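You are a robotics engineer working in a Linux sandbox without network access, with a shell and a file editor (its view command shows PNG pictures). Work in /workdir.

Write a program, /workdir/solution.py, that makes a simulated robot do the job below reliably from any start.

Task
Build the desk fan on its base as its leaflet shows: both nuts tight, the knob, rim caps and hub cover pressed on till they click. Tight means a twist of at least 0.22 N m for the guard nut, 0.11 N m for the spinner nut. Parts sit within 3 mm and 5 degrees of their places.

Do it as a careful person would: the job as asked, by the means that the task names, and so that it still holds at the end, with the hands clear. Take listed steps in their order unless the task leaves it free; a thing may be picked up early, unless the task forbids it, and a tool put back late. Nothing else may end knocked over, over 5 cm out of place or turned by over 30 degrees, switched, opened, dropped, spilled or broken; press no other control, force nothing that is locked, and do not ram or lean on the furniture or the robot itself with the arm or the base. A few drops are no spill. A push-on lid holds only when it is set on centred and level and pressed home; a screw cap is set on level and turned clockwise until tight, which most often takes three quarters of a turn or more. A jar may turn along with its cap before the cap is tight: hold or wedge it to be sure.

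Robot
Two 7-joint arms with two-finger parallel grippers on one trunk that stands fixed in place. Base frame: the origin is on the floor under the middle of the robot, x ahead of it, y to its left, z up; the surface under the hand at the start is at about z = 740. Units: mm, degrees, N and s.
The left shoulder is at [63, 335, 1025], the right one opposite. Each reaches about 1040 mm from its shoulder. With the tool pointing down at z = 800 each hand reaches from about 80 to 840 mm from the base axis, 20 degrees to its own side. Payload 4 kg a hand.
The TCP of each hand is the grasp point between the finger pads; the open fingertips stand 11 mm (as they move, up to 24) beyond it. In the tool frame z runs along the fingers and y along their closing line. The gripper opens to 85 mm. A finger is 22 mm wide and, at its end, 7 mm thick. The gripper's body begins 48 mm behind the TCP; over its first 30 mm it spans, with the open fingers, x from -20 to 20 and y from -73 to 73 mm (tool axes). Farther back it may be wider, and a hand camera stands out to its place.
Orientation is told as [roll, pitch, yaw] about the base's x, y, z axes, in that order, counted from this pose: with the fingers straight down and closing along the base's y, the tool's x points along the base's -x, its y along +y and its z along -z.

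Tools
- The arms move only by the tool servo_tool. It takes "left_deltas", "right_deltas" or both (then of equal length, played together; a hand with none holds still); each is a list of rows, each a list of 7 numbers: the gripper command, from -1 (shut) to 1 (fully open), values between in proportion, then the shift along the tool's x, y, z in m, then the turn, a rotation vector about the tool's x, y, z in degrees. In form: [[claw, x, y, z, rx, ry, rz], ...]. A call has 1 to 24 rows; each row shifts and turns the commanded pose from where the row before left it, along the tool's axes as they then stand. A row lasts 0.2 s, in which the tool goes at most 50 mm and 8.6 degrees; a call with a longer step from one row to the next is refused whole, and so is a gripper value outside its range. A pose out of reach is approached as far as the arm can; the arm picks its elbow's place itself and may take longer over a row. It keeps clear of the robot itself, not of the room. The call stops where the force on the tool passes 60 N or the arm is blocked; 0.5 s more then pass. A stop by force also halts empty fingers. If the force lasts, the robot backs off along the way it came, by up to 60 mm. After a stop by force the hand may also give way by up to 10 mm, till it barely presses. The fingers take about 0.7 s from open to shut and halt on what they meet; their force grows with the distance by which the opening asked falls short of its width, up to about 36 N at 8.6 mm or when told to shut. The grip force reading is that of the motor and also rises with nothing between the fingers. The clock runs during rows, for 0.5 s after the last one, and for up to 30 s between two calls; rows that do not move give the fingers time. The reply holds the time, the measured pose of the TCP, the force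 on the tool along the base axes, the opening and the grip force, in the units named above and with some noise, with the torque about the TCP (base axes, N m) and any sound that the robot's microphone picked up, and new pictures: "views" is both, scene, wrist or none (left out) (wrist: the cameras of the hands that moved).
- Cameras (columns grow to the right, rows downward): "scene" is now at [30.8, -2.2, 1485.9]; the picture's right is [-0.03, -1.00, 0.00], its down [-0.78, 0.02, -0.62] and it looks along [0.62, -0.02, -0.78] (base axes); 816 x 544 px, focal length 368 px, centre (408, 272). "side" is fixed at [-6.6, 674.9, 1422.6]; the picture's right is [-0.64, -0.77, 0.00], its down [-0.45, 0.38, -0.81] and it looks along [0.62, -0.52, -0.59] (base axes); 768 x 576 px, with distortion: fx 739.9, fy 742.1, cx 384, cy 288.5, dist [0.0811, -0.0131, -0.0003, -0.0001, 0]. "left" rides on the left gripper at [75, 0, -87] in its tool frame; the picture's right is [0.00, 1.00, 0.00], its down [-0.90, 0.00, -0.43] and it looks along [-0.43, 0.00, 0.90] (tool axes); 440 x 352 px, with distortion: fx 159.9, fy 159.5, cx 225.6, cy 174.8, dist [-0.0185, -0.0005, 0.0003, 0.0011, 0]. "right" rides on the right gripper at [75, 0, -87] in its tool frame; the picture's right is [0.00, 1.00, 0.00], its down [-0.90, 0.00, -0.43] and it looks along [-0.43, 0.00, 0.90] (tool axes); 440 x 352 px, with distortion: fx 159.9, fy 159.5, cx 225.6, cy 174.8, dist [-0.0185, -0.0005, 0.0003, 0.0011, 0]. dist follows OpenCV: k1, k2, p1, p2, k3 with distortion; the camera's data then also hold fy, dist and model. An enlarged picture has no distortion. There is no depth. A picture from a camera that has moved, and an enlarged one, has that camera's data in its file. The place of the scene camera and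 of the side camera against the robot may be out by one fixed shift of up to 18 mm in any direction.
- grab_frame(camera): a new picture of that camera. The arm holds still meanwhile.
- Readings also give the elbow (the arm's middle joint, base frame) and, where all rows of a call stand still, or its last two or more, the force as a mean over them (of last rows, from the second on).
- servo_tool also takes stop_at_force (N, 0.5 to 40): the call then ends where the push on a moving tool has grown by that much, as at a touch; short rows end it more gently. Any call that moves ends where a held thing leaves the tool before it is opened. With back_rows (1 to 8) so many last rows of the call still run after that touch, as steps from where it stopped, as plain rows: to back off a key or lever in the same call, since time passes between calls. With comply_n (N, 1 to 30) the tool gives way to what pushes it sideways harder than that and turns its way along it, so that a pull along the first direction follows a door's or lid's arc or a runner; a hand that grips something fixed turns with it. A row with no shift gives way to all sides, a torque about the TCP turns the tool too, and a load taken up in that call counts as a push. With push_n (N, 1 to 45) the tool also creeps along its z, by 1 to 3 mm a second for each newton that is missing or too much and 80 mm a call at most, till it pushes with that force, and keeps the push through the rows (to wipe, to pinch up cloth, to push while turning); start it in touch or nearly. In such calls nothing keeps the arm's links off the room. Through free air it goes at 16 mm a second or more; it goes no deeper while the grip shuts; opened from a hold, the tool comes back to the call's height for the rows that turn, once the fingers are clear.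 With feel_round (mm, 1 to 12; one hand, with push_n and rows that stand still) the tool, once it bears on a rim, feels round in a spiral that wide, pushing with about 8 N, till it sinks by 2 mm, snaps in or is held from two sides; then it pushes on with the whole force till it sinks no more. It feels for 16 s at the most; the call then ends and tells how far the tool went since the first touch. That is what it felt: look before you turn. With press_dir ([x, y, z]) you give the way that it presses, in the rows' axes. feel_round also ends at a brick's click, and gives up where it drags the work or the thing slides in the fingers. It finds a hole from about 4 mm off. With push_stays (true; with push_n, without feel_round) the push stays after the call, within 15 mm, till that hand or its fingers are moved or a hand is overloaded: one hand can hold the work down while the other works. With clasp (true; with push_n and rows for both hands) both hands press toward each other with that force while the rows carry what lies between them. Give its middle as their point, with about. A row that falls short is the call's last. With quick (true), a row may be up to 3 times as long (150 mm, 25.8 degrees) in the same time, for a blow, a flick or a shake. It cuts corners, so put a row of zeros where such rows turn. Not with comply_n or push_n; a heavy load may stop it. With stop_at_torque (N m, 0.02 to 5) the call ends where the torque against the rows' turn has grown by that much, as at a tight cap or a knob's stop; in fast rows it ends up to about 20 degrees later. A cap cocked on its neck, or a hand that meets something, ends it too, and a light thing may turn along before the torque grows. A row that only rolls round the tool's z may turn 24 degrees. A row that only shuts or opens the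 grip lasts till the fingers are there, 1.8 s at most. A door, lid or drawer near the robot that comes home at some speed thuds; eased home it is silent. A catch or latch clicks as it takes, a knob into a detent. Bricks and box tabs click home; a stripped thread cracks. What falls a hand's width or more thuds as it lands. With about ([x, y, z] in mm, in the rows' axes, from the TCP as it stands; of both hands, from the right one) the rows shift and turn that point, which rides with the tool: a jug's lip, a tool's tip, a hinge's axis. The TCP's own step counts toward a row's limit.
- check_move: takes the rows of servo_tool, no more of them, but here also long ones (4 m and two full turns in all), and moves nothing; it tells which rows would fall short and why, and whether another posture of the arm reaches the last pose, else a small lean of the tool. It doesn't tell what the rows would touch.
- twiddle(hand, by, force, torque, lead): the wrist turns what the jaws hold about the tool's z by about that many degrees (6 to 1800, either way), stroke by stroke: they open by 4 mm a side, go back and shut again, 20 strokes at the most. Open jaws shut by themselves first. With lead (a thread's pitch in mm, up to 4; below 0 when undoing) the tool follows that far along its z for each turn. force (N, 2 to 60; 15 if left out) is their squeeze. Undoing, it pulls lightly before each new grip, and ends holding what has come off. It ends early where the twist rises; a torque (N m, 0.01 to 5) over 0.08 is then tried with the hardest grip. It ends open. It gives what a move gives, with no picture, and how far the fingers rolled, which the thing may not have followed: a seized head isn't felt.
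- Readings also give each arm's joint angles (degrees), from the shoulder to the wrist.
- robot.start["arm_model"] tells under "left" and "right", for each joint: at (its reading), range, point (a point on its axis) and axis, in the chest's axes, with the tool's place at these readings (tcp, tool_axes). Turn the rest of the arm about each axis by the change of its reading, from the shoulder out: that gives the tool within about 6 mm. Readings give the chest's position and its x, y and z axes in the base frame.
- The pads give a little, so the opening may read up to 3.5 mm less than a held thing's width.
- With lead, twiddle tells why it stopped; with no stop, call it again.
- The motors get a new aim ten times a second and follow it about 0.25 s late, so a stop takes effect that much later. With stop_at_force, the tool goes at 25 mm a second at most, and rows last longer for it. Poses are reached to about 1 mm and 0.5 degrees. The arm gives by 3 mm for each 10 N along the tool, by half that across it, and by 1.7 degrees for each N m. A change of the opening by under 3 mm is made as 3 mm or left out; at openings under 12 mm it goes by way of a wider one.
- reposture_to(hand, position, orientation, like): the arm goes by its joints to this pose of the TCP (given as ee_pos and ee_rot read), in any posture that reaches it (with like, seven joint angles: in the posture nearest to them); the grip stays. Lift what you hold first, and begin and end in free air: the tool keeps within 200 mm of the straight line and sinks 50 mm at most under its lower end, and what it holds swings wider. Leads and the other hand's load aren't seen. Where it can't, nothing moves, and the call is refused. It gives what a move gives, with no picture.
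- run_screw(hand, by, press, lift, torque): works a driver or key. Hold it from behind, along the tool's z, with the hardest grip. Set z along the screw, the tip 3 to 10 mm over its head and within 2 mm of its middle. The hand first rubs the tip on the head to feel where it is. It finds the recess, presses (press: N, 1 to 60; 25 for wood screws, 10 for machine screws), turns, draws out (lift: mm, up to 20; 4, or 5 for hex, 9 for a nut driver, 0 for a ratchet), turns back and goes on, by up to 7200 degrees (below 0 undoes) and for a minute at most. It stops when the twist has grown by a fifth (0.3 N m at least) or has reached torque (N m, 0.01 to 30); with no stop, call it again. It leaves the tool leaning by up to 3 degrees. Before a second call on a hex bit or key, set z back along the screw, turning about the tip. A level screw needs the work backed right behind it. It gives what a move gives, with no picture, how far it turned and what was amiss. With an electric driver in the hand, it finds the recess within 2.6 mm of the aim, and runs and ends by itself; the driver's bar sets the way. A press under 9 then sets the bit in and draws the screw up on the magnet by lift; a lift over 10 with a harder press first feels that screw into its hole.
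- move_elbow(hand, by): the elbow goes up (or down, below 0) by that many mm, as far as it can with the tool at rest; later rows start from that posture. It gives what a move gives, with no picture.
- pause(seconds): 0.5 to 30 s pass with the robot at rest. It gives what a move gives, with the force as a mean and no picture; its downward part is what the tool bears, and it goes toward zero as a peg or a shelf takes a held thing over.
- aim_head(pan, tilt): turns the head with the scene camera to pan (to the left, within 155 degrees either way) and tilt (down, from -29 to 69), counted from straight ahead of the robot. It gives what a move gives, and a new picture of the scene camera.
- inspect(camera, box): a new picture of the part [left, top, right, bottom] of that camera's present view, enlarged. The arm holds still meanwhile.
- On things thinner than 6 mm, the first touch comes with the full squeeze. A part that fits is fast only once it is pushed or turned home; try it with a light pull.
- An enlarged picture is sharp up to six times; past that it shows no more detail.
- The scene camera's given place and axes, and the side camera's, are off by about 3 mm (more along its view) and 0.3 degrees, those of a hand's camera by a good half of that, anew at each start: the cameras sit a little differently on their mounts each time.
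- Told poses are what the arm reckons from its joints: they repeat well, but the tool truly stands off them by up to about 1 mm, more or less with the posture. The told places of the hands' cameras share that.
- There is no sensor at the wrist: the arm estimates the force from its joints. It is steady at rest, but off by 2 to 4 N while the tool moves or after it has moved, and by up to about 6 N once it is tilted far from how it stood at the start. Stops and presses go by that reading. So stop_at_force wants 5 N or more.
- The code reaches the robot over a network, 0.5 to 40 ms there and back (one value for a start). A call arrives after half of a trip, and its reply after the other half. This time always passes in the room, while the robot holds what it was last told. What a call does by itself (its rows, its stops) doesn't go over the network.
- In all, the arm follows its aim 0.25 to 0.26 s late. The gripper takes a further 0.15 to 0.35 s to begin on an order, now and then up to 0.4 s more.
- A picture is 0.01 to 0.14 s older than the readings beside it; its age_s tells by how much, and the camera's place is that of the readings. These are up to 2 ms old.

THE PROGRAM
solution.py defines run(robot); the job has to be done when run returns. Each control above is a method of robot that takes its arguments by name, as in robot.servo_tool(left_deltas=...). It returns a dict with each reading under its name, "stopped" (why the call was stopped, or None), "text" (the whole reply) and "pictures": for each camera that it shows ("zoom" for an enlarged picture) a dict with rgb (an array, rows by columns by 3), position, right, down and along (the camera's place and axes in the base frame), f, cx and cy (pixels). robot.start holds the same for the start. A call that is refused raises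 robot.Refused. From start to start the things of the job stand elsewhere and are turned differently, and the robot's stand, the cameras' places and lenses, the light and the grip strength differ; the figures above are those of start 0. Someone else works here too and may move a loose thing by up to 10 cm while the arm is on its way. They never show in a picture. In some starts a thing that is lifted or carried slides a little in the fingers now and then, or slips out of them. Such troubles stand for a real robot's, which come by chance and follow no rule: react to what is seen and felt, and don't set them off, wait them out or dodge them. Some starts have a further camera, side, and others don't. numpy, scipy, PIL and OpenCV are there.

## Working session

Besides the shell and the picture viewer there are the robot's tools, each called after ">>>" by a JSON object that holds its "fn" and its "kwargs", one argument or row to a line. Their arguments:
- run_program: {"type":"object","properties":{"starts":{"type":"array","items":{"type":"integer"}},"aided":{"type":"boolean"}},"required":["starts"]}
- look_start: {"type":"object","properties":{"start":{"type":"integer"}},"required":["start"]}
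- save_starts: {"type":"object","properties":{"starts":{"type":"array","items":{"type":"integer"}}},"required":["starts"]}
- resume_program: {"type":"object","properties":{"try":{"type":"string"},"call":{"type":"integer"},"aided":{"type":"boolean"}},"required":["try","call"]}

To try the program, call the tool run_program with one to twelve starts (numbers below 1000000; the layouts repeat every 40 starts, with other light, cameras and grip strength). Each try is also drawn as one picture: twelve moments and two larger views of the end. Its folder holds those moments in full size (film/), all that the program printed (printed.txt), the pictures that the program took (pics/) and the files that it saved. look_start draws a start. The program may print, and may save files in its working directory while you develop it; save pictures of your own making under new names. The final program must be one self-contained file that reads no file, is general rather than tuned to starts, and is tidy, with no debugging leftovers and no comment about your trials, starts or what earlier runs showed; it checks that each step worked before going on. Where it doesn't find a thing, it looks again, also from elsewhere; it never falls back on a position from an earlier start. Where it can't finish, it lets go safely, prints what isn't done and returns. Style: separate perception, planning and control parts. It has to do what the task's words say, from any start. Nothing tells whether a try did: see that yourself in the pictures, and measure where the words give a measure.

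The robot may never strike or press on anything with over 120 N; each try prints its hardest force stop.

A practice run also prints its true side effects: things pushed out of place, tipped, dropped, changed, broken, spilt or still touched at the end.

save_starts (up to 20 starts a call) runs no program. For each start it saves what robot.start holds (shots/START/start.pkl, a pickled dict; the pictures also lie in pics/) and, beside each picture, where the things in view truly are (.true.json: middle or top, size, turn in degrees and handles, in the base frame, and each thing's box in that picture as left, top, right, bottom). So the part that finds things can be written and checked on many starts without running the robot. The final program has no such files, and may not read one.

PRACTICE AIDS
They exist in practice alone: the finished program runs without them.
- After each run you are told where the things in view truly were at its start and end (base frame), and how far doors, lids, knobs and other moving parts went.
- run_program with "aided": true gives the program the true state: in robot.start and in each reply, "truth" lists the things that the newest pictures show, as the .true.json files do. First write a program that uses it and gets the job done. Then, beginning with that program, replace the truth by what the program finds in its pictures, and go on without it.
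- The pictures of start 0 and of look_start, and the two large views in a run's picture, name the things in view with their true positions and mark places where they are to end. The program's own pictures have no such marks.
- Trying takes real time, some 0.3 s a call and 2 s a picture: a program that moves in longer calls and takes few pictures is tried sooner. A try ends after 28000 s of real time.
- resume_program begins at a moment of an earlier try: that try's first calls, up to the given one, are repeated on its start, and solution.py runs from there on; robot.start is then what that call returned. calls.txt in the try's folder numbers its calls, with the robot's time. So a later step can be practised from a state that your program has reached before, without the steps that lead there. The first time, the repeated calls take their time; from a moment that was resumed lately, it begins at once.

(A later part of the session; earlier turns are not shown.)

```bash
cd /workdir; cat src/a_head.py src/c_parts.py src/d_fit.py
```

```text
"""Builds the desk fan on its base, in the order of its leaflet.

Layout: geometry helpers, the shapes of the parts, perception, planning,
control, and the job itself. Lengths are in mm, angles in degrees, forces in N.
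"""
import itertools

import cv2
import numpy as np
from scipy import ndimage
from scipy.spatial.transform import Rotation


# ============================================================================
# Geometry
# ============================================================================

UP = np.array([0.0, 0.0, 1.0])
FINGERS_DOWN = np.diag([-1.0, 1.0, -1.0])


def unit(v):
    v = np.asarray(v, float)
    return v / np.maximum(np.linalg.norm(v, axis=-1, keepdims=True), 1e-9)


def turn(rotvec):
    return Rotation.from_rotvec(np.asarray(rotvec, float), degrees=True).as_matrix()


def rotvec_of(matrix):
    return Rotation.from_matrix(matrix).as_rotvec(degrees=True)


def wrap(angle, period=360.0):
    return (angle + period / 2) % period - period / 2


def heading(angle):
    return np.array([np.cos(np.radians(angle)), np.sin(np.radians(angle)), 0.0])


def bearing(v):
    return float(np.degrees(np.arctan2(v[1], v[0])))


class Pose:
    """A rigid placement: rotation R, then shift p."""

    def __init__(self, p=(0, 0, 0), R=None):
        self.p = np.array(p, float)
        self.R = np.eye(3) if R is None else np.array(R, float)

    @staticmethod
    def level(p, yaw=0.0):
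        return Pose(p, turn(UP * yaw))

    def __matmul__(self, other):
        return Pose(self.p + self.R @ other.p, self.R @ other.R)

    def __call__(self, points):
        return np.asarray(points, float) @ self.R.T + self.p

    def inverse(self):
        return Pose(-self.R.T @ self.p, self.R.T)

    def shifted(self, shift):
        return Pose(self.p + shift, self.R)

    def nudged(self, step):
        """Shifted by step[:3] and turned about its own origin by step[3:]."""
        return Pose(self.p + step[:3], turn(step[3:]) @ self.R)

    @property
    def yaw(self):
        return bearing(self.R[:, 0])

    @property
    def tilt(self):
        return float(np.degrees(np.arccos(np.clip(self.R[2, 2], -1, 1))))


def tool_pose(point, yaw, lean=0.0):
    """Fingers down, turned by yaw, then leant about their closing line."""
    return Pose(point, turn(UP * yaw) @ turn([0, lean, 0]) @ FINGERS_DOWN)


def yaw_and_tilt(tool):
    """Splits the tool's attitude into a yaw and a following turn about a level axis."""
    axis = np.cross(-UP, tool.R[:, 2])
    tilt = unit(axis) * np.degrees(np.arctan2(np.linalg.norm(axis), -tool.R[2, 2]))
    return bearing((turn(-tilt) @ tool.R @ FINGERS_DOWN)[:, 0]), tilt


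class Part:
    """What is known of a part.

    solids: its shape. veil: the space that its fine wires fill. marks: rings by which it is
    spotted from afar (tone, height, inner and outer radius, the share of that tone that rules
    the part out, the share that suits it). period: it looks the same after this turn, 0 if round.
    width: the opening that holds it. tips: the height of the fingertips over its foot.
    spare: how much higher they still get a hold. holds: where on it the fingers can close;
    on its axis if None.

    A dropped part may be inverted. A plug, which has a socket in its foot, may also be lying.
    These stances are parts of their own, whose upright is the part.
    """

    def __init__(self, name, solids, marks, radius, height, width, tips=2.5, period=0.0,
                 veil=(), holds=None):
        self.name, self.solids, self.marks = name, solids, marks
        self.cover = list(solids) + list(veil)
        self.radius, self.height, self.period = radius, height, period
        self.width, self.tips, self.holds = width, tips, holds
        self.spare = min(8.0, height - 4 - tips)
        self.tone, self.upright = marks[0][0], self
        self.socket = self.lying = self.inverted = None
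        self.flip = Pose(UP * height, turn([180, 0, 0]))

    def add_inverted(self, **grip):
        """Gives the part its upside-down stance, which is held in the given way."""
        solids, cover = ([Turned(solid, self.flip) for solid in group]
                         for group in (self.solids, self.cover))
        marks = [(tone, self.height - z, *ring) for tone, z, *ring in self.marks]
        self.inverted = Part(self.name, solids, marks, self.radius, self.height, **grip)
        self.inverted.cover, self.inverted.upright = cover, self

    @property
    def is_big(self):
        return self.radius > 30

    @property
    def fallen(self):
        return self.upright is not self

    def bounds(self, pose, margin=6.0):
        """Points round the part, to frame a picture."""
        return pose([heading(angle) * (self.radius + margin) + UP * z
                     for angle in range(0, 360, 30) for z in (0, self.height)])


def _round_part(name, tone, radius, height, width, bore=0.0, rounding=(1.2, 0.3)):
    outside = (radius + 3, radius + 7, 0.8, 0.35)
    marks = [(tone, height, max(bore + 2, radius - 7), radius - 1.5, 0.45, 0.9),
             (tone, height, *outside), (tone, 0, *outside),
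             (tone, height, 0, bore - 5, 0.9, 0.3) if bore else (tone, 2, 0, radius - 3, 0.45, 0.9)]
    solids = [Tube(tone, radius, 0, height, bore, rounding=rounding)]
    return Part(name, solids, marks, radius, height, width)


def _plug(name, tone, radius, height, width, socket):
    """A plug with its fallen stances.

    Lying, it has its socket toward +x and is held with the fingertips under its axis.
    If it is as long as it is wide, it can then be held by its ends too.
    """
    plug = _round_part(name, tone, radius, height, width)
    on_side = Turned(plug.solids[0], Pose((height / 2, 0, radius), turn([0, -90, 0])))
    ways = (0, 180, 90, -90) if abs(height - width) < 1 else (0, 180)
    plug.lying = Part(name, [on_side], plug.marks, np.hypot(radius, height / 2), 2 * radius, width,
                      tips=max(radius - 7, 2.5), period=180,
                      holds=[Pose(R=turn(UP * way)) for way in ways])
    plug.lying.spare = radius - 1.5 - plug.lying.tips
    plug.socket, plug.lying.upright = socket, plug
    plug.add_inverted(width=width)
    return plug


def _veil(radius, z):
    return Tube(NOTHING, radius, z, z + 0.5, sharp=False)


PEG_CIRCLE = 90.0
PEG_ANGLES = (45, 135, 225, 315)
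SPINDLE = np.array([105.4, 0.0, 0.0])
PLATE_CORNERS = [(x, y) for x in (-35.3, 97.7) for y in (-31.5, 31.5)]

BASE = Part(
    "base",
    [Block(WHITE, (96.5, 31.5), 0, 28.2, at=(31.2, 0), rounding=1.5),
     Block(WHITE, (66.5, 61.5), 0, 28.2, at=(31.2, 0), rounding=1.5),
     *[Tube(WHITE, 30, 0, 28.2, at=corner, rounding=1.5) for corner in PLATE_CORNERS],
     Tube(STEEL, 3, 28, 38.5, at=SPINDLE, rounding=2),
     Tube(WHITE, 32.6, 45, 100.3, rounding=2),
     Block(WHITE, (15, 5), 28, 86, at=(0, 43), sharp=False),
     Block(WHITE, (15, 5), 28, 86, at=(0, -43), sharp=False),
     Block(NAVY, (9, 52), 62, 80, sharp=False),
     Block(NAVY, (18.1, 18.1), 100, 101.8, rounding=0.3),
     Tube(NAVY, 13.75, 101.8, 117.6, rounding=1.5),
     Tube(STEEL, 6, 117.6, 121),
     Tube(STEEL, 3, 121, 156.5, rounding=1)],
    [(NAVY, 104, 0, 15, 0.3, 0.9), (WHITE, 100, 26, 31, 0.2, 0.9), (WHITE, 28, 48, 58, 0.2, 0.8)],
    radius=135, height=157, width=27.0, tips=105, period=360)

REAR_GUARD = Part(
    "pegged guard",
    [Tube(NAVY, 81.1, 18, 36, bore=77.9), Wire(NAVY, 47, 2.3, 1), Wire(NAVY, 64, 2.3, 1),
     *[Block(NAVY, (5.75, 30), 0, 4, at=heading(a) * 24.25, yaw=a) for a in (0, 90, 180, 270)],
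     *[Block(NAVY, (9, 7.8), 30, 36, at=heading(a) * 89, yaw=a, rounding=0.5) for a in PEG_ANGLES],
     *[Tube(NAVY, 2.9, 36, 51.3, at=heading(a) * PEG_CIRCLE, rounding=2) for a in PEG_ANGLES]],
    [(NAVY, 27, 77, 82, 0.4, 1), (NAVY, 3, 26, 29, 0.3, 1), (NAVY, 36, 104, 112, 0.9, 0.3)],
    radius=98, height=52, width=4.7, tips=21, period=90, veil=[_veil(78, 0)],
    holds=[Pose.level(heading(a) * 79.4, a + side)
           for a in range(0, 360, 90) for side in (90, -90)])

DOME = Part(
    "domed guard",
    [Tube(WHITE, 81, 0, 16, bore=77.7), Wire(WHITE, 40, 33, 1), Wire(WHITE, 62, 33, 1),
     Tube(WHITE, 21, 32, 34), Tube(WHITE, 14.2, 34, 47, rounding=0.5),
     *[Tube(WHITE, 9.4, 0, 6, 3.5, heading(a) * PEG_CIRCLE, 0.5) for a in PEG_ANGLES]],
    [(WHITE, 14, 77, 81, 0.3, 0.9), (WHITE, 47, 0, 12, 0.4, 1), (WHITE, 8, 106, 114, 0.7, 0.2)],
    radius=100, height=47, width=30.1, tips=36, period=90, veil=[_veil(78, 15), _veil(64, 31)])
DOME.add_inverted(width=4.7, tips=34, period=90, holds=REAR_GUARD.holds)

PROPELLER = Part(
    "propeller",
    [Tube(AZURE, 18.9, 0, 26, rounding=0.5), Tube(AZURE, 70, 1, 13, sharp=False),
     Tube(NAVY, 3.25, 25.9, 26.1)],
    [(AZURE, 26, 6, 17, 0.3, 1), (AZURE, 8, 40, 62, 0.15, 0.6), (AZURE, 8, 76, 100, 0.4, 0)],
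    radius=70, height=26, width=38.1, tips=15.5)
PROPELLER.cover[1] = Tube(NOTHING, 70, 1, 13)    # between its blades, anything may show
PROPELLER.add_inverted(width=38.1, tips=21, period=120,
                       holds=[Pose.level((0, 0, 0), yaw) for yaw in range(30, 360, 60)])
BLADE = np.array([(x, y, 0.21 * y) for x, y in ((23, -13.6), (37, -26.6), (61.7, -29), (70, -10),
                                                (70, 10), (61.7, 29), (37, 26.6), (23, 13.6))])
BLADE_HEIGHTS = {PROPELLER: 8.2, PROPELLER.inverted: 17.8}

GUARD_NUT = _round_part("guard nut", WHITE, 23.3, 12.6, 45.6, bore=14.4, rounding=(0.5, 0))
GUARD_NUT.add_inverted(width=45.6)
KNOB = _plug("knob", NAVY, 13.88, 16, 27.6, socket=3.3)
SPINNER = _plug("spinner nut", ORANGE, 12.96, 15, 25.7, socket=3.3)
RIM_CAP = _plug("rim cap", ORANGE, 7.42, 15, 14.9, socket=3.3)
HUB_COVER = _plug("hub cover", NAVY, 20.97, 17, 41.2, socket=14.5)


def fingertip(opening):
    """How far the fingertips stand beyond the TCP."""
    return float(np.sqrt(57.0 ** 2 - ((opening - 11) / 2) ** 2) - 32.3)


def hand_solids(opening):
    """The gripper in the tool frame as its camera sees it, a little oversize."""
    tip, half = fingertip(opening), opening / 2
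    solids = [Block(HAND, (22, 45), -90, -44, sharp=False)]
    for side in (1, -1):
        solids += [
            Block(HAND, (12, 6), tip - 38, tip + 0.7, at=(0, side * (half + 5.3)), sharp=False),
            Block(HAND, (15, 12), tip - 45, tip - 14, at=(0, side * (half + 15)), sharp=False),
            Block(HAND, (21, 35), -80, tip - 40, at=(0, side * (half + 33)), sharp=False)]
    return solids


# ============================================================================
# Perception, fine: fitting a part's outline to the edges in pictures
# ============================================================================

BLUENESS = np.array([0, 0, 1, 1, -1, 0, 0])      # sign of blue minus red, by tone


def camera_pose(picture):
    u, _, vt = np.linalg.svd(np.stack([picture[k] for k in ("right", "down", "along")], 1))
    return Pose(picture["position"], u @ vt)


class View:
    """An undistorted picture, its camera, and the robot's own parts that stand in it."""

    def __init__(self, picture, mount, gains, screens=()):
        self.picture, self.screens = picture, list(screens)
        self.told = camera_pose(picture)
        self.pose = self.told @ mount
        self.f = picture["f"]
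        self.centre = np.array([picture["cx"], picture["cy"]]) - 0.5
        self.rgb = cv2.GaussianBlur(picture["rgb"].astype(np.float32), (0, 0), 0.8)
        self.rgb *= np.float32(gains)
        self.size = np.array(self.rgb.shape[1::-1])
        self.cues = np.dstack([self.rgb.mean(2), self.rgb[..., 2] - self.rgb[..., 0]])

    def project(self, points):
        local = (points - self.pose.p) @ self.pose.R
        return local[..., :2] / np.maximum(local[..., 2:], 1.0) * self.f + self.centre

    def rays(self, pixels):
        flat = (pixels - self.centre) / self.f
        return unit(np.c_[flat, np.ones(len(flat))] @ self.pose.R.T)

    def shows(self, pixels, margin=0):
        return ((pixels >= margin) & (pixels < self.size - 1 - margin)).all(-1)

    def mm_per_pixel(self, point):
        return max((point - self.pose.p) @ self.pose.R[:, 2], 30.0) / self.f

    def sample(self, image, pixels):
        pixels = pixels.astype(np.float32)
        return cv2.remap(image, pixels[..., 0], pixels[..., 1], cv2.INTER_LINEAR,
                         borderMode=cv2.BORDER_REPLICATE)


class Model:
    """Parts that move as one, as (part, place in the model). Other parts may hide some of it:
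    those near it, and those that may be on it and would move with it."""

    def __init__(self, members, near=(), maybe=()):
        self.members, self.near, self.maybe = list(members), list(near), list(maybe)

    @staticmethod
    def of(part, near=()):
        return Model([(part, Pose())], near)


def _visible_edges(view, solids, pose, screens, spacing):
    """Outline points that stand out in a view, their normals in it, and the sign of each step."""
    scale = view.mm_per_pixel(pose.p)
    eye = pose.inverse()(view.pose.p)
    points, outward = [], []
    for solid in solids:
        if solid.sharp:
            for p, along, out, rounding in solid.outline(eye, scale * spacing):
                across = unit(np.cross(along, p - eye))
                across *= np.where((across * out).sum(1) < 0, -1, 1)[:, None]
                points.append(p + rounding * across)
                outward.append(across)
    points, outward = np.concatenate(points), np.concatenate(outward)
    pixels = view.project(pose(points))
    inside = view.shows(pixels, 3)
    points, outward, pixels = points[inside], outward[inside], pixels[inside]
    normals = unit(view.project(pose(points + 0.1 * outward)) - pixels)

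    sides = np.r_[pixels - 1.5 * normals, pixels + max(1.5, 0.7 / scale) * normals]
    depths, tones = first_hit(view.pose.p, view.rays(sides), [(solids, pose)] + screens)
    inner_depth, outer_depth = depths.reshape(2, -1) - np.linalg.norm(points - eye, axis=1)
    inner, outer = tones.reshape(2, -1)
    seen = (np.abs(inner_depth) < 8) & (outer_depth > -2) & (inner != HAND) & (outer != HAND)
    stands_out = (outer_depth > 4) & ((inner != NAVY) | (outer != NAVY))
    keep = seen & ((inner != outer) | stands_out)
    return points[keep], normals[keep], np.sign(BLUENESS[outer] - BLUENESS[inner])[keep]


class Outline:
    """The edge points of a model that a view should show."""

    def __init__(self, view, model, pose, spacing=4.0):
        placed = [(part, pose @ local) for part, local in model.members + model.maybe] + model.near
        pieces = []
        for index, (part, local) in enumerate(model.members):
            screens = [(other.cover, at) for k, (other, at) in enumerate(placed) if k != index]
            points, normals, sign = _visible_edges(
                view, part.solids, pose @ local, screens + view.screens, spacing)
            pieces.append((local(points), normals, sign))
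        self.view = view
        self.points, self.normals, self.sign = map(np.concatenate, zip(*pieces))

    def steps(self, spots, width):
        """The steps in brightness and in blueness across each edge at these pixels."""
        across = width * self.normals[:, None]
        outer = self.view.sample(self.view.cues, spots + across)
        inner = self.view.sample(self.view.cues, spots - across)
        sign = self.sign[:, None]
        change = outer - inner
        step = np.where(sign != 0, sign * change[..., 1], 0.8 * np.abs(change[..., 0]))
        return step, (outer[..., 0] + inner[..., 0]) / 2 + 20

    def find(self, pose, reach):
        """Offsets to the nearest strong edges along the normals, and their strengths."""
        offsets = np.arange(-reach, reach + 0.01, 0.5)
        pixels = self.view.project(pose(self.points))
        step, level = self.steps(pixels[:, None] + offsets[:, None] * self.normals[:, None], 1.2)
        contrast = step / level.mean(1, keepdims=True)
        best = (contrast * (1 - 0.4 * (offsets / reach) ** 2)).argmax(1)
        best = np.clip(best, 1, len(offsets) - 2)
        a, b, c = (contrast[np.arange(len(best)), best + k] for k in (-1, 0, 1))
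        found = (b > 0.045) & (b >= a - 0.02) & (b >= c - 0.02)
        fraction = np.clip(0.5 * (a - c) / np.minimum(a - 2 * b + c, -1e-6), -1, 1)
        return offsets[best] + 0.5 * fraction, np.where(found, np.minimum(b / 0.2, 1), 0)

    def slopes(self, pose):
        """How each edge moves along its normal, in pixels, as its point moves in the room."""
        view = self.view
        local = (pose(self.points) - view.pose.p) @ view.pose.R
        flat = local[:, :2] / local[:, 2:]
        slope = np.c_[self.normals, -(self.normals * flat).sum(1)] * view.f / local[:, 2:]
        return slope @ view.pose.R.T

    def evidence(self, pose, reach):
        """Offsets and weights of the edges; a view counts as about 30 free points."""
        offsets, strength = self.find(pose, reach)
        weights = strength / (1 + (offsets / (0.4 * reach)) ** 2) ** 2
        return offsets, weights * min(1.0, 30 / max(weights.sum(), 1e-6)) / 0.5 ** 2


def slide_to_fit(view, model, pose, reach, turns=(0.0,)):
    """The best of many level shifts of up to reach, and of the given turns, of a pose."""
    scale = view.mm_per_pixel(pose.p)
    pitch = max(min(2.5 * scale, 2.0), reach / 12)
    steps = pitch * np.arange(-12, 13)
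    shifts = np.array([(x, y, 0) for x in steps for y in steps if np.hypot(x, y) <= reach + pitch])
    best_score, best = -1.0, pose
    for angle in turns:
        turned = Pose(pose.p, pose.R @ turn(UP * angle))
        outline = Outline(view, model, turned, spacing=8)
        if len(outline.points) >= 8:
            spots = view.project(turned(outline.points)[:, None] + shifts)
            step, level = outline.steps(spots, max(2.0, 0.7 * pitch / scale))
            scores = np.clip(step / level / 0.4, -0.5, 1).mean(0)
            if scores.max() > best_score:
                best_score, best = scores.max(), turned.shifted(shifts[scores.argmax()])
    return best


def fit_pose(views, model, pose, spread, slack=2.0):
    """Refines a pose; also gives the share of the outline that is found within slack pixels.

    spread: how far the pose may be off in x, y, z and about these axes.
    """
    start, stiffness = pose, 1 / np.square(spread)
    for index, reach in enumerate(slack * np.array([3.5, 2.5, 2, 1.5, 1.25, 1.25])):
        if index % 2 == 0:
            outlines = [Outline(view, model, pose) for view in views]
            outlines = [outline for outline in outlines if len(outline.points) >= 8]
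        if not outlines:
            return start, 0.0
        moved = np.r_[pose.p - start.p, rotvec_of(pose.R @ start.R.T)]
        matrix, vector = np.diag(stiffness), -stiffness * moved
        for outline in outlines:
            offsets, weights = outline.evidence(pose, reach)
            slope = outline.slopes(pose)
            rows = np.c_[slope, np.radians(np.cross(outline.points @ pose.R.T, slope))]
            matrix += rows.T @ (rows * weights[:, None])
            vector += rows.T @ (weights * offsets)
        pose = pose.nudged(np.linalg.solve(matrix, vector))
    offsets, strength = np.concatenate([o.find(pose, 2 * slack) for o in outlines], axis=1)
    return pose, float(((np.abs(offsets) < slack) & (strength > 0)).mean())


def fit_mount(views, model, pose, reaches=(9, 7, 5, 4, 3, 2.5, 2.5)):
    """How a hand's camera truly sits, from views of one upright thing from several sides."""
    stiffness = 1 / np.square([50, 50, 0.1, 0.02, 0.02, 10, 1.5, 1.5, 2.0, 0.15, 0.15, 0.15])
    start, mount = pose, np.zeros(6)
    for reach in reaches:
        moved = np.r_[pose.p - start.p, rotvec_of(pose.R @ start.R.T), mount]
        matrix, vector = np.diag(stiffness), -stiffness * moved
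        for view in views:
            view.pose = view.told @ Pose().nudged(mount)
            outline = Outline(view, model, pose)
            if not len(outline.points):
                continue
            offsets, weights = outline.evidence(pose, reach)
            slope, points = outline.slopes(pose), pose(outline.points)
            rows = np.c_[slope, np.radians(np.cross(points - pose.p, slope)), -slope @ view.told.R,
                         -np.radians(np.cross(points - view.pose.p, slope)) @ view.told.R]
            matrix += 0.1 * rows.T @ (rows * weights[:, None])
            vector += 0.1 * rows.T @ (weights * offsets)
        step = np.linalg.solve(matrix, vector)
        pose, mount = pose.nudged(step[:6]), mount + step[6:]
    return Pose().nudged(mount), pose
```

```bash
cd /workdir; cat src/e_survey.py src/f_measure.py
```

```text
# ============================================================================
# Perception, coarse: a plan of the table, and spotting parts on it by their tones
# ============================================================================

FLOOR_Z, TABLE_Z, TRAY_Z, RIM_Z, CLUTTER_Z = 0.0, 740.0, 744.0, 751.0, 1010.0
TABLE_TINT = np.array([1.02, 1.0, 0.905])
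CELL = 2.0
PLAN = np.dstack(np.meshgrid(np.arange(160, 1060, CELL), np.arange(-700, 700, CELL), indexing="ij"))


def plan_points(z):
    return np.dstack([PLAN, np.broadcast_to(z, PLAN.shape[:2])])


def plan_cells(points):
    cells = np.round((np.asarray(points)[..., :2] - PLAN[0, 0]) / CELL).astype(int)
    cells = np.clip(cells, 0, np.array(PLAN.shape[:2]) - 1)
    return cells[..., 0], cells[..., 1]


def grown(mask, by):
    """A mask of the plan, wider by so many mm all round; narrower if below 0."""
    if by < 0:
        return ~grown(~mask, -by)
    return cv2.distanceTransform(np.uint8(~mask), cv2.DIST_L2, 5) * CELL <= by


def spanned(mask):
    """A mask of the plan with all that lies between its cells."""
    filled = np.uint8(mask)
    if mask.any():
        cv2.fillConvexPoly(filled, cv2.convexHull(cv2.findNonZero(filled)), 1)
    return filled > 0


def ramp(values, zero, one):
    return np.clip((values - zero) / (one - zero), 0, 1)


def colour_gains(view, points):
    """Gains that take a camera's colour cast out, from points that are mostly bare table."""
    pixels = view.project(points)
    pixels = np.round(pixels[view.shows(pixels)]).astype(int)
    if len(pixels) < 100:
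        return np.ones(3)
    colours = view.picture["rgb"][pixels[:, 1], pixels[:, 0]].astype(float)
    order = np.argsort(colours.sum(1))
    table = np.median(colours[order[len(order) // 2:len(order) * 4 // 5]], axis=0) + 1
    return TABLE_TINT * table.mean() / table


def colours_at(view, points):
    """Log brightness, blueness and greenness at a grid of points, and which of them show."""
    pixels = view.project(points)
    red, green, blue = np.moveaxis(np.log(view.sample(view.rgb, pixels) + 6), 2, 0)
    return (red + green + blue) / 3, blue - red, green - (red + blue) / 2, view.shows(pixels)


def level_cut(view, z):
    """The picture laid out on the level z."""
    return colours_at(view, plan_points(z))


def hue(tone, blue, green):
    """How well colours suit a tone, whatever their brightness."""
    if tone == ORANGE:
        return ramp(blue, -0.35, -0.65)
    if tone == WHITE:
        return ramp(np.abs(blue), 0.4, 0.25)
    greenness = ramp(green, 0.04, -0.03) if tone == NAVY else ramp(green, -0.01, 0.05)
    return ramp(blue, 0.15, 0.4) * greenness


def bare_top(light, blue, shown):
    """The largest even, table-coloured stretch."""
    smooth = cv2.GaussianBlur(light, (0, 0), 0.8)
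    even = cv2.morphologyEx(smooth, cv2.MORPH_GRADIENT, np.ones((3, 3), np.uint8)) < 0.07
    tinted = np.abs(cv2.GaussianBlur(blue, (0, 0), 2) + 0.12) < 0.09
    labels, count = ndimage.label(grown(even & tinted & shown, -4))
    if not count:
        return shown
    return grown(labels == np.bincount(labels[labels > 0]).argmax(), 6)


def daylight(light, bare):
    """The brightness that the bare table has, or would have, in each cell."""
    weight = np.float32(bare) + 1e-4
    small = [cv2.GaussianBlur(cv2.resize(m, None, fx=0.1, fy=0.1, interpolation=cv2.INTER_AREA),
                              (0, 0), 4) for m in (light * weight, weight)]
    return cv2.resize(small[0] / small[1], light.shape[::-1])


def _oblong(light, centre, size, angle):
    """The cells of a dark oblong, with its rough sides drawn in onto clear edges."""
    best_score, best = -np.inf, None
    rulers = [np.arange(-side / 2 - 10, side / 2 + 10) for side in size]
    for yaw in angle + np.arange(-4, 4.1, 0.5):
        axes = np.array([heading(yaw)[:2], heading(yaw + 90)[:2]])
        spots = (centre + np.dstack(np.meshgrid(*rulers, indexing="ij")) @ axes - PLAN[0, 0]) / CELL
        patch = cv2.remap(light, np.float32(spots[..., 1]), np.float32(spots[..., 0]),
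                          cv2.INTER_LINEAR, borderMode=cv2.BORDER_REPLICATE)
        score, low, high = 0.0, [], []
        for ruler, lines in zip(rulers, (patch, patch.T)):
            rise = np.clip(lines[4:] - lines[:-4], -0.3, 0.3)[:, 30:-30].mean(1)
            rise *= 1 - 0.02 * np.clip(np.abs(ruler[2:-2]) - ruler[-40], 0, None)
            low.append(ruler[2:52][rise[:50].argmin()])
            high.append(ruler[-52:-2][rise[-50:].argmax()])
            score += rise[-50:].max() - rise[:50].min()
        if score > best_score:
            best_score, best = score, (axes, low, high)
    axes, low, high = best
    local = (PLAN - centre) @ axes.T
    return ((local >= low) & (local <= high)).all(2)


class Table:
    """A plan of the table from an overview: bare top, trays, and the area where parts may lie.

    Between that area and the robot there is free air; on its other sides anything may stand.
    """

    def __init__(self, view):
        light, blue, _, shown = level_cut(view, TABLE_Z)
        self.bare = bare_top(light, blue, shown)
        self.floor = np.full(light.shape, TABLE_Z)
        trays = self._trays(view, daylight(light, self.bare))
        self.floor[grown(trays, 1)] = RIM_Z
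        self.floor[grown(trays, -5)] = TRAY_Z
        self.trays = trays
        closed = grown(grown(np.pad(self.bare | spanned(trays), 50), 90), -88)[50:-50, 50:-50]
        self.area = ndimage.binary_fill_holes(closed)
        self.floor[~self.area] = CLUTTER_Z
        in_front = (np.cumsum(self.area, axis=0) == 0) & self.area.any(0)
        self.floor[in_front & (np.abs(PLAN[..., 1]) < 480)] = FLOOR_Z

    @staticmethod
    def _trays(view, daylight_level):
        """Dark grey oblongs, taken where both their foot and their rim are dark in the picture."""
        (foot, blue, _, shown), rim = level_cut(view, TABLE_Z), level_cut(view, RIM_Z)[0]
        light = np.maximum(foot, rim) - daylight_level
        dark = shown & (light < -0.25) & (blue > -0.06) & (blue < 0.3)
        labels, count = ndimage.label(grown(grown(dark, -8), 8))
        trays = np.zeros(dark.shape, bool)
        for label in range(1, count + 1):
            spots = np.float32(PLAN[labels == label])
            if len(spots) * CELL ** 2 > 15000:
                centre, size, angle = cv2.minAreaRect(spots)
                if 200 < min(size) and max(size) < 450:
                    trays |= _oblong(light, np.array(centre), size, angle)
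        return trays

    def covers(self, other):
        """Whether this plan misses nothing of another, so that it can take its place."""
        return (self.trays.sum() > 0.93 * other.trays.sum()
                and self.area.sum() > 0.93 * other.area.sum())

    def height(self, points):
        return self.floor[plan_cells(points)]

    def ground(self, point):
        """The height at which a thing stands here."""
        return TRAY_Z if self.trays[plan_cells(point)] else TABLE_Z

    def on_edge(self, part, point):
        """Whether a part here may lie across a tray's rim."""
        under = self.trays[plan_cells(point + [heading(a) * (part.radius - 8) * 0.9
                                               for a in range(0, 360, 20)])]
        return bool(under.any() and not under.all())


class Spotter:
    """Spots parts in one view of the table, by rings of their tones.

    With a relief (the heights of known things, by cell) it spots them on top of those things.
    With slack, a ring may be that far out of its place, as on a part that leans.
    """

    def __init__(self, view, table, relief=None, slack=0.0):
        self.view, self.table, self.cuts = view, table, {}
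        self.leeway = np.ones((int(2 * slack / CELL) + 1,) * 2, np.uint8)
        self.relief = np.zeros(PLAN.shape[:2]) if relief is None else relief
        light, blue, _, shown = level_cut(view, TABLE_Z)
        self.daylight = daylight(light, bare_top(light, blue, shown & table.area))

    def tone(self, tone, z):
        """How surely the picture shows this tone at the height z over each cell."""
        if z not in self.cuts:
            self.cuts[z] = level_cut(self.view, np.maximum(self.relief, TRAY_Z) + z)
        light, blue, green, shown = self.cuts[z]
        light, suits = light - self.daylight, shown * hue(tone, blue, green)
        if tone == WHITE:
            return suits * ramp(light, -0.05, 0.15) \
                * np.maximum(ramp(blue, -0.11, -0.07), ramp(light, 0.12, 0.25))
        return suits * ramp(light, -0.75, -0.5) if tone == AZURE else suits

    def scores(self, part):
        score = np.float32(self.table.area & (PLAN[..., 0] < 900))
        for tone, z, inner, outer, worst, best in part.marks:
            steps = CELL * np.arange(-(outer // CELL), outer // CELL + 1)
            distance = np.hypot(*np.meshgrid(steps, steps))
            ring = np.float32((distance >= inner) & (distance <= outer))
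            at_best = cv2.dilate if best > worst else cv2.erode
            shown = at_best(np.float32(self.tone(tone, z)), self.leeway)
            share = cv2.filter2D(shown, -1, ring / ring.sum())
            score = score * ramp(share, worst, best) * (1 + 0.1 * np.sign(best - worst) * share)
        return score

    def _is_new(self, part, point, known):
        """Whether no known thing hides a part at a point, or is what shows there in its tone."""
        eye, top = self.view.pose.p, point + UP * part.marks[0][1]
        sights = unit(np.r_[[top], top + _ring(1, 1)[0] * min(0.6 * part.radius, 12)] - eye)
        depths, _ = first_hit(eye, sights, [(p.cover, at) for p, at in known] + self.view.screens)
        _, tones = first_hit(eye, sights, [(p.solids, at) for p, at in known])
        clear_for = np.linalg.norm(top - eye) if self.relief.any() else np.inf
        mistaken = tones[0] == part.tone or (tones == part.tone).mean() > 0.3
        return depths[0] >= clear_for and not mistaken

    def spot(self, part, known, count, ruled_out=()):
        """Up to count places where the part seems to stand, best first, beside the known things."""
        score, found = self.scores(part), []
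        if part is DOME:
            score = np.maximum(score, 0.9 * self.scores(part.inverted))
        for point in ruled_out:
            score[np.linalg.norm(PLAN - point[:2], axis=2) < 14] = 0
        for _ in range(count + 12):
            cell = np.unravel_index(score.argmax(), score.shape)
            if score[cell] < 0.3 or len(found) == count:
                break
            point = np.r_[PLAN[cell], max(self.table.ground(PLAN[cell]), self.relief[cell])]
            if self._is_new(part, point, known):
                found.append(Pose(point))
            score[np.linalg.norm(PLAN - PLAN[cell], axis=2) < min(1.8 * part.radius, 60)] = 0
        return found


# ============================================================================
# Perception, measuring: where a part stands, how it is held, how it is seated
# ============================================================================

LEVEL = (4, 4, 0.05, 0.02, 0.02, 4)
SLIDING = (4, 4, 0.05, 0.02, 0.02, 0.02)
SINKING = (0.05, 0.05, 4, 0.02, 0.02, 0.02)
UPRIGHT = (4, 4, 4, 0.02, 0.02, 0.02)
FREE = (4, 4, 4, 5, 5, 4)
ROCKING = (10, 10, 10, 10, 10, 0.02)
ENOUGH = 0.48                                    # of an outline, to take a part as found
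SURELY = 0.6                                     # of it, to take a part as fitted
PLAINLY = 0.75                                   # of it, to try no other pose
CLEARLY = 0.08                                   # more of it, to prefer a less likely pose
SOCKET_DARK = 0.2


def turns_of(part, within):
    """The turns to try for a part whose yaw is known within so many degrees."""
    within = min(within, part.period / 2)
    return np.linspace(-within, within, 2 * int(np.ceil(within / 4)) + 1)


def locate(view, model, pose, reach, turns=(0.0,), spread=LEVEL):
    """A level model within reach of a pose, and the share of its outline that is found."""
    pose = slide_to_fit(view, model, pose, reach, turns)
    if reach > 12:
        pose = slide_to_fit(view, model, pose, reach / 5, (-2, 0, 2) if len(turns) > 1 else turns)
    return fit_pose([view], model, pose, spread)


def locate_base(view, pose):
    """The bare base, turned any way, near a spot."""
    model = Model.of(BASE)
    pose = slide_to_fit(view, model, pose, 8, range(0, 360, 5))
    return max((locate(view, model, Pose.level(pose.p, pose.yaw + turned), 8, turns_of(BASE, 8))
                for turned in (0, 180)), key=lambda fit: fit[1])


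def locate_turned(view, model, pose):
    """A model that may have turned any way about its own upright axis."""
    def score(yaw):
        turned = Pose.level(pose.p, yaw)
        outline = Outline(view, model, turned, spacing=8)
        if not len(outline.points):
            return 0.0
        offsets, strength = outline.find(turned, 5)
        return (strength * (np.abs(offsets) < 4)).mean()

    yaw = max(pose.yaw + np.arange(0, 360, 3), key=score)
    unturned, support = fit_pose([view], model, pose, LEVEL)
    return max((unturned, support + CLEARLY),
               *(locate(view, model, Pose.level(pose.p, yaw + quarter), 3, (-2, -1, 0, 1, 2))
                 for quarter in range(0, 360, 90)), key=lambda fit: fit[1])


def hue_share(view, part, pose):
    """How much of the ring by which a part is spotted has the part's hue."""
    tone, z, inner, outer, _, _ = part.marks[0]
    ring = _ring(1, 0.1)[0] * (inner + outer) / 2 + UP * z
    _, blue, green, _ = colours_at(view, pose(ring)[None])
    return float(hue(tone, blue, green).mean())


def socket_darkness(view, plug, end):
    """How much darker a plug's end face is inside its socket's edge than outside, as a log.

    It is taken at both ends of the face's level diameter, which a slanting view leaves whole.
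    """
    arcs = np.array([[heading(side + a) for a in range(-18, 19, 6)] for side in (90, -90)])
    inner, outer = (view.sample(view.cues, view.project(end(arcs * radius)))[..., 0]
                    for radius in (plug.socket - 1.5, plug.socket + 1.5))
    return float(np.log((outer + 6) / (inner + 6)).mean(1).min())


def shows_chamfer(view, face):
    """Whether a face of the guard nut has the chamfer round its bore, as only its foot has."""
    ring = _ring(1, 0.1)[0][None]
    inner, outer = (view.sample(view.cues, view.project(face(ring * radius)))[..., 0]
                    for radius in (15.25, 17.0))
    return np.median(inner / outer) < 0.93


def locate_leaning(view, model, pose, radius):
    """A small round part near a level pose that leans on something with one side."""
    fits = []
    for angle, direction in itertools.product((12, 24), range(0, 360, 45)):
        foot = pose.p + UP * radius * np.sin(np.radians(angle))
        start = slide_to_fit(view, model, Pose(foot, turn(heading(direction) * angle)), 10)
        fits.append(fit_pose([view], model, start, (4, 4, 1, 5, 5, 0.02)))
    return max(fits, key=lambda fit: fit[1])


def locate_askew(view, part, pose, near):
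    """A big part near a pose that may lean on other things, or lie on top of them.

    Among so many poses some fit by chance, so a fit that is not sure counts as none.
    Less will do for the propeller's hub, whose edge may not show against its blades.
    """
    model, sight = Model.of(part, near), view.pose.p - pose.p
    leans = [np.zeros(3)] + [heading(direction) * 18 for direction in range(0, 360, 60)]
    fits = []
    for lift, lean in itertools.product((-28, -14, 0, 14, 28), leans):
        start = Pose(pose.p + sight * lift / sight[2], turn(lean) @ turn(UP * pose.yaw))
        start, _ = fit_pose([view], model, slide_to_fit(view, model, start, 24), ROCKING, 4)
        if start.p[2] > TABLE_Z - 8:
            fits.append(fit_pose([view], model, start, ROCKING))
    fits = [locate(view, model, start, 5, turns_of(part, 45), FREE)
            for start, _ in sorted(fits, key=lambda fit: -fit[1])[:3]]
    least = SURELY / 2 if part is PROPELLER else SURELY
    fits = [fit for fit in fits if fit[1] > least and hue_share(view, part, fit[0]) > SURELY]
    return max([(pose, 0.0)] + fits, key=lambda fit: fit[1])


def locate_blades(view, hub):
    """The propeller's stance, and its pose with the turn and lean that only its blades show."""
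    edge, middle = np.linspace(BLADE[:-1], BLADE[1:], 4).reshape(-1, 3), BLADE.mean(0)
    yaws = np.arange(-60, 300, 2)
    bands = [np.array([Pose.level((0, 0, 0), yaw)(middle + scale * (edge - middle))
                       for yaw in yaws]) for scale in (0.93, 1.07)]
    leans = [np.zeros(3)] + [heading(way) * a for a in (6, 12, 18) for way in range(0, 360, 30)]
    top, fits = Pose(UP * PROPELLER.height), []
    for (stance, z), lean in itertools.product(BLADE_HEIGHTS.items(), leans):
        pose = hub @ top @ Pose(R=turn(lean)) @ top.inverse()
        inside, outside = (hue(AZURE, *colours_at(view, pose(band + UP * z))[1:3])
                           for band in bands)
        match = (inside - outside).mean(1).reshape(3, -1).mean(0) - np.linalg.norm(lean) / 150
        fits.append((stance, pose @ Pose(R=turn(UP * yaws[match.argmax()])), match.max()))
    return max(fits, key=lambda fit: fit[2])


def locate_big(view, part, pose, near):
    """A guard or the propeller near a pose: the stance that it has, its pose, its support."""
    found, support = locate(view, Model.of(part, near), pose, 18, turns_of(part, 45))
    if support < PLAINLY or pose.p[2] > TRAY_Z + 1:
        found, support = locate_askew(view, part, pose, near)
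    if part is PROPELLER:
        stance, found, match = locate_blades(view, found)
        return stance, found, min(1.5 * match, support + match / 4)
    fits = [(part, found, support)]
    if support < PLAINLY and part.inverted:
        fits.append((part.inverted, *locate_askew(view, part.inverted, pose, near)))
    return max(fits, key=lambda fit: fit[2])


def locate_loose(view, part, pose, near):
    """A part near a pose on its ground: the part in the stance that it has, its pose, its support.

    A lying plug keeps the way round that it had, unless one of its ends is in plain sight.
    """
    if part.is_big:
        return locate_big(view, part.upright, pose, near)
    plug = part.upright
    model = Model.of(plug, near)
    standing, support = locate(view, model, pose, 18)
    lying, lying_support = pose, 0.0
    if plug.socket:
        lying, lying_support = locate(view, Model.of(plug.lying, near), pose, 18, range(-90, 90, 6))
    if max(support, lying_support) < SURELY and pose.tilt < 1:
        leaning, leaning_support = locate_leaning(view, model, standing, plug.radius)
        if leaning_support > SURELY + CLEARLY:
            standing, support = leaning, leaning_support
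    if lying_support < support + CLEARLY:
        top = standing @ Pose(UP * plug.height)
        inverted = (shows_chamfer(view, top) if plug is GUARD_NUT
                    else socket_darkness(view, plug, top) > SOCKET_DARK)
        return plug.inverted if inverted else plug, standing, support
    for way in (lying, lying @ Pose(R=turn(UP * 180))):
        end = way @ Pose((plug.height / 2, 0, plug.radius), turn([0, 90, 0]))
        if unit(view.pose.p - end.p) @ end.R[:, 2] > 0.25:
            is_open = any(socket_darkness(view, plug, end @ Pose(UP * out)) > SOCKET_DARK
                          for out in (-1.25, -0.5, 0.25))
            return plug.lying, way @ Pose(R=turn(UP * (0 if is_open else 180))), lying_support
    return plug.lying, lying, lying_support


def locate_held(view, part, pose, near):
    """A part in the fingers. It counts as slid along them only where that shows clearly."""
    model = Model.of(part, near)
    firm, support = locate(view, model, pose, 8, turns_of(part, 8))
    slid, slid_support = fit_pose([view], model, firm, FREE if part.period else UPRIGHT)
    moved = np.abs(part.bounds(slid, 0) - part.bounds(firm, 0))[:, 2].max()
    gain = slid_support - support - (CLEARLY if part.period else 0)
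    if moved > 2.1 and moved * (1 + 8 * gain) > 2.4:
        return slid, slid_support
    return firm, max(support, slid_support)


def locate_seated(view, part, low, high, near):
    """A part on its seat, between two poses. One with a wide opening may also lie askew there.

    A round part's outline is like those of the parts under it, so its hue has to show as well.
    """
    model = Model.of(part, near)
    if part.period:
        pose, _ = locate(view, model, low, 5, turns_of(part, 6))
        pose, support = fit_pose([view], model, pose, FREE)
        if support > SURELY:
            return pose, support
        return locate_askew(view, part, low.shifted(UP * 20), near)
    starts = [low.shifted(UP * dz) for dz in np.arange(0, high.p[2] - low.p[2] + 1.5, 1.5)]
    pose, _ = max((fit_pose([view], model, start, SINKING) for start in starts),
                  key=lambda fit: fit[1])
    pose, support = max((fit_pose([view], model, pose, SLIDING, slack) for slack in (2.0, 3.5)),
                        key=lambda fit: fit[1])
    if part in (GUARD_NUT, HUB_COVER) and support <= SURELY:
        pose, support = locate_leaning(view, model, low, part.radius)
    elif part is GUARD_NUT:
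        pose, _ = fit_pose([view], model, pose, UPRIGHT)
    return pose, min(support, hue_share(view, part, pose))
```

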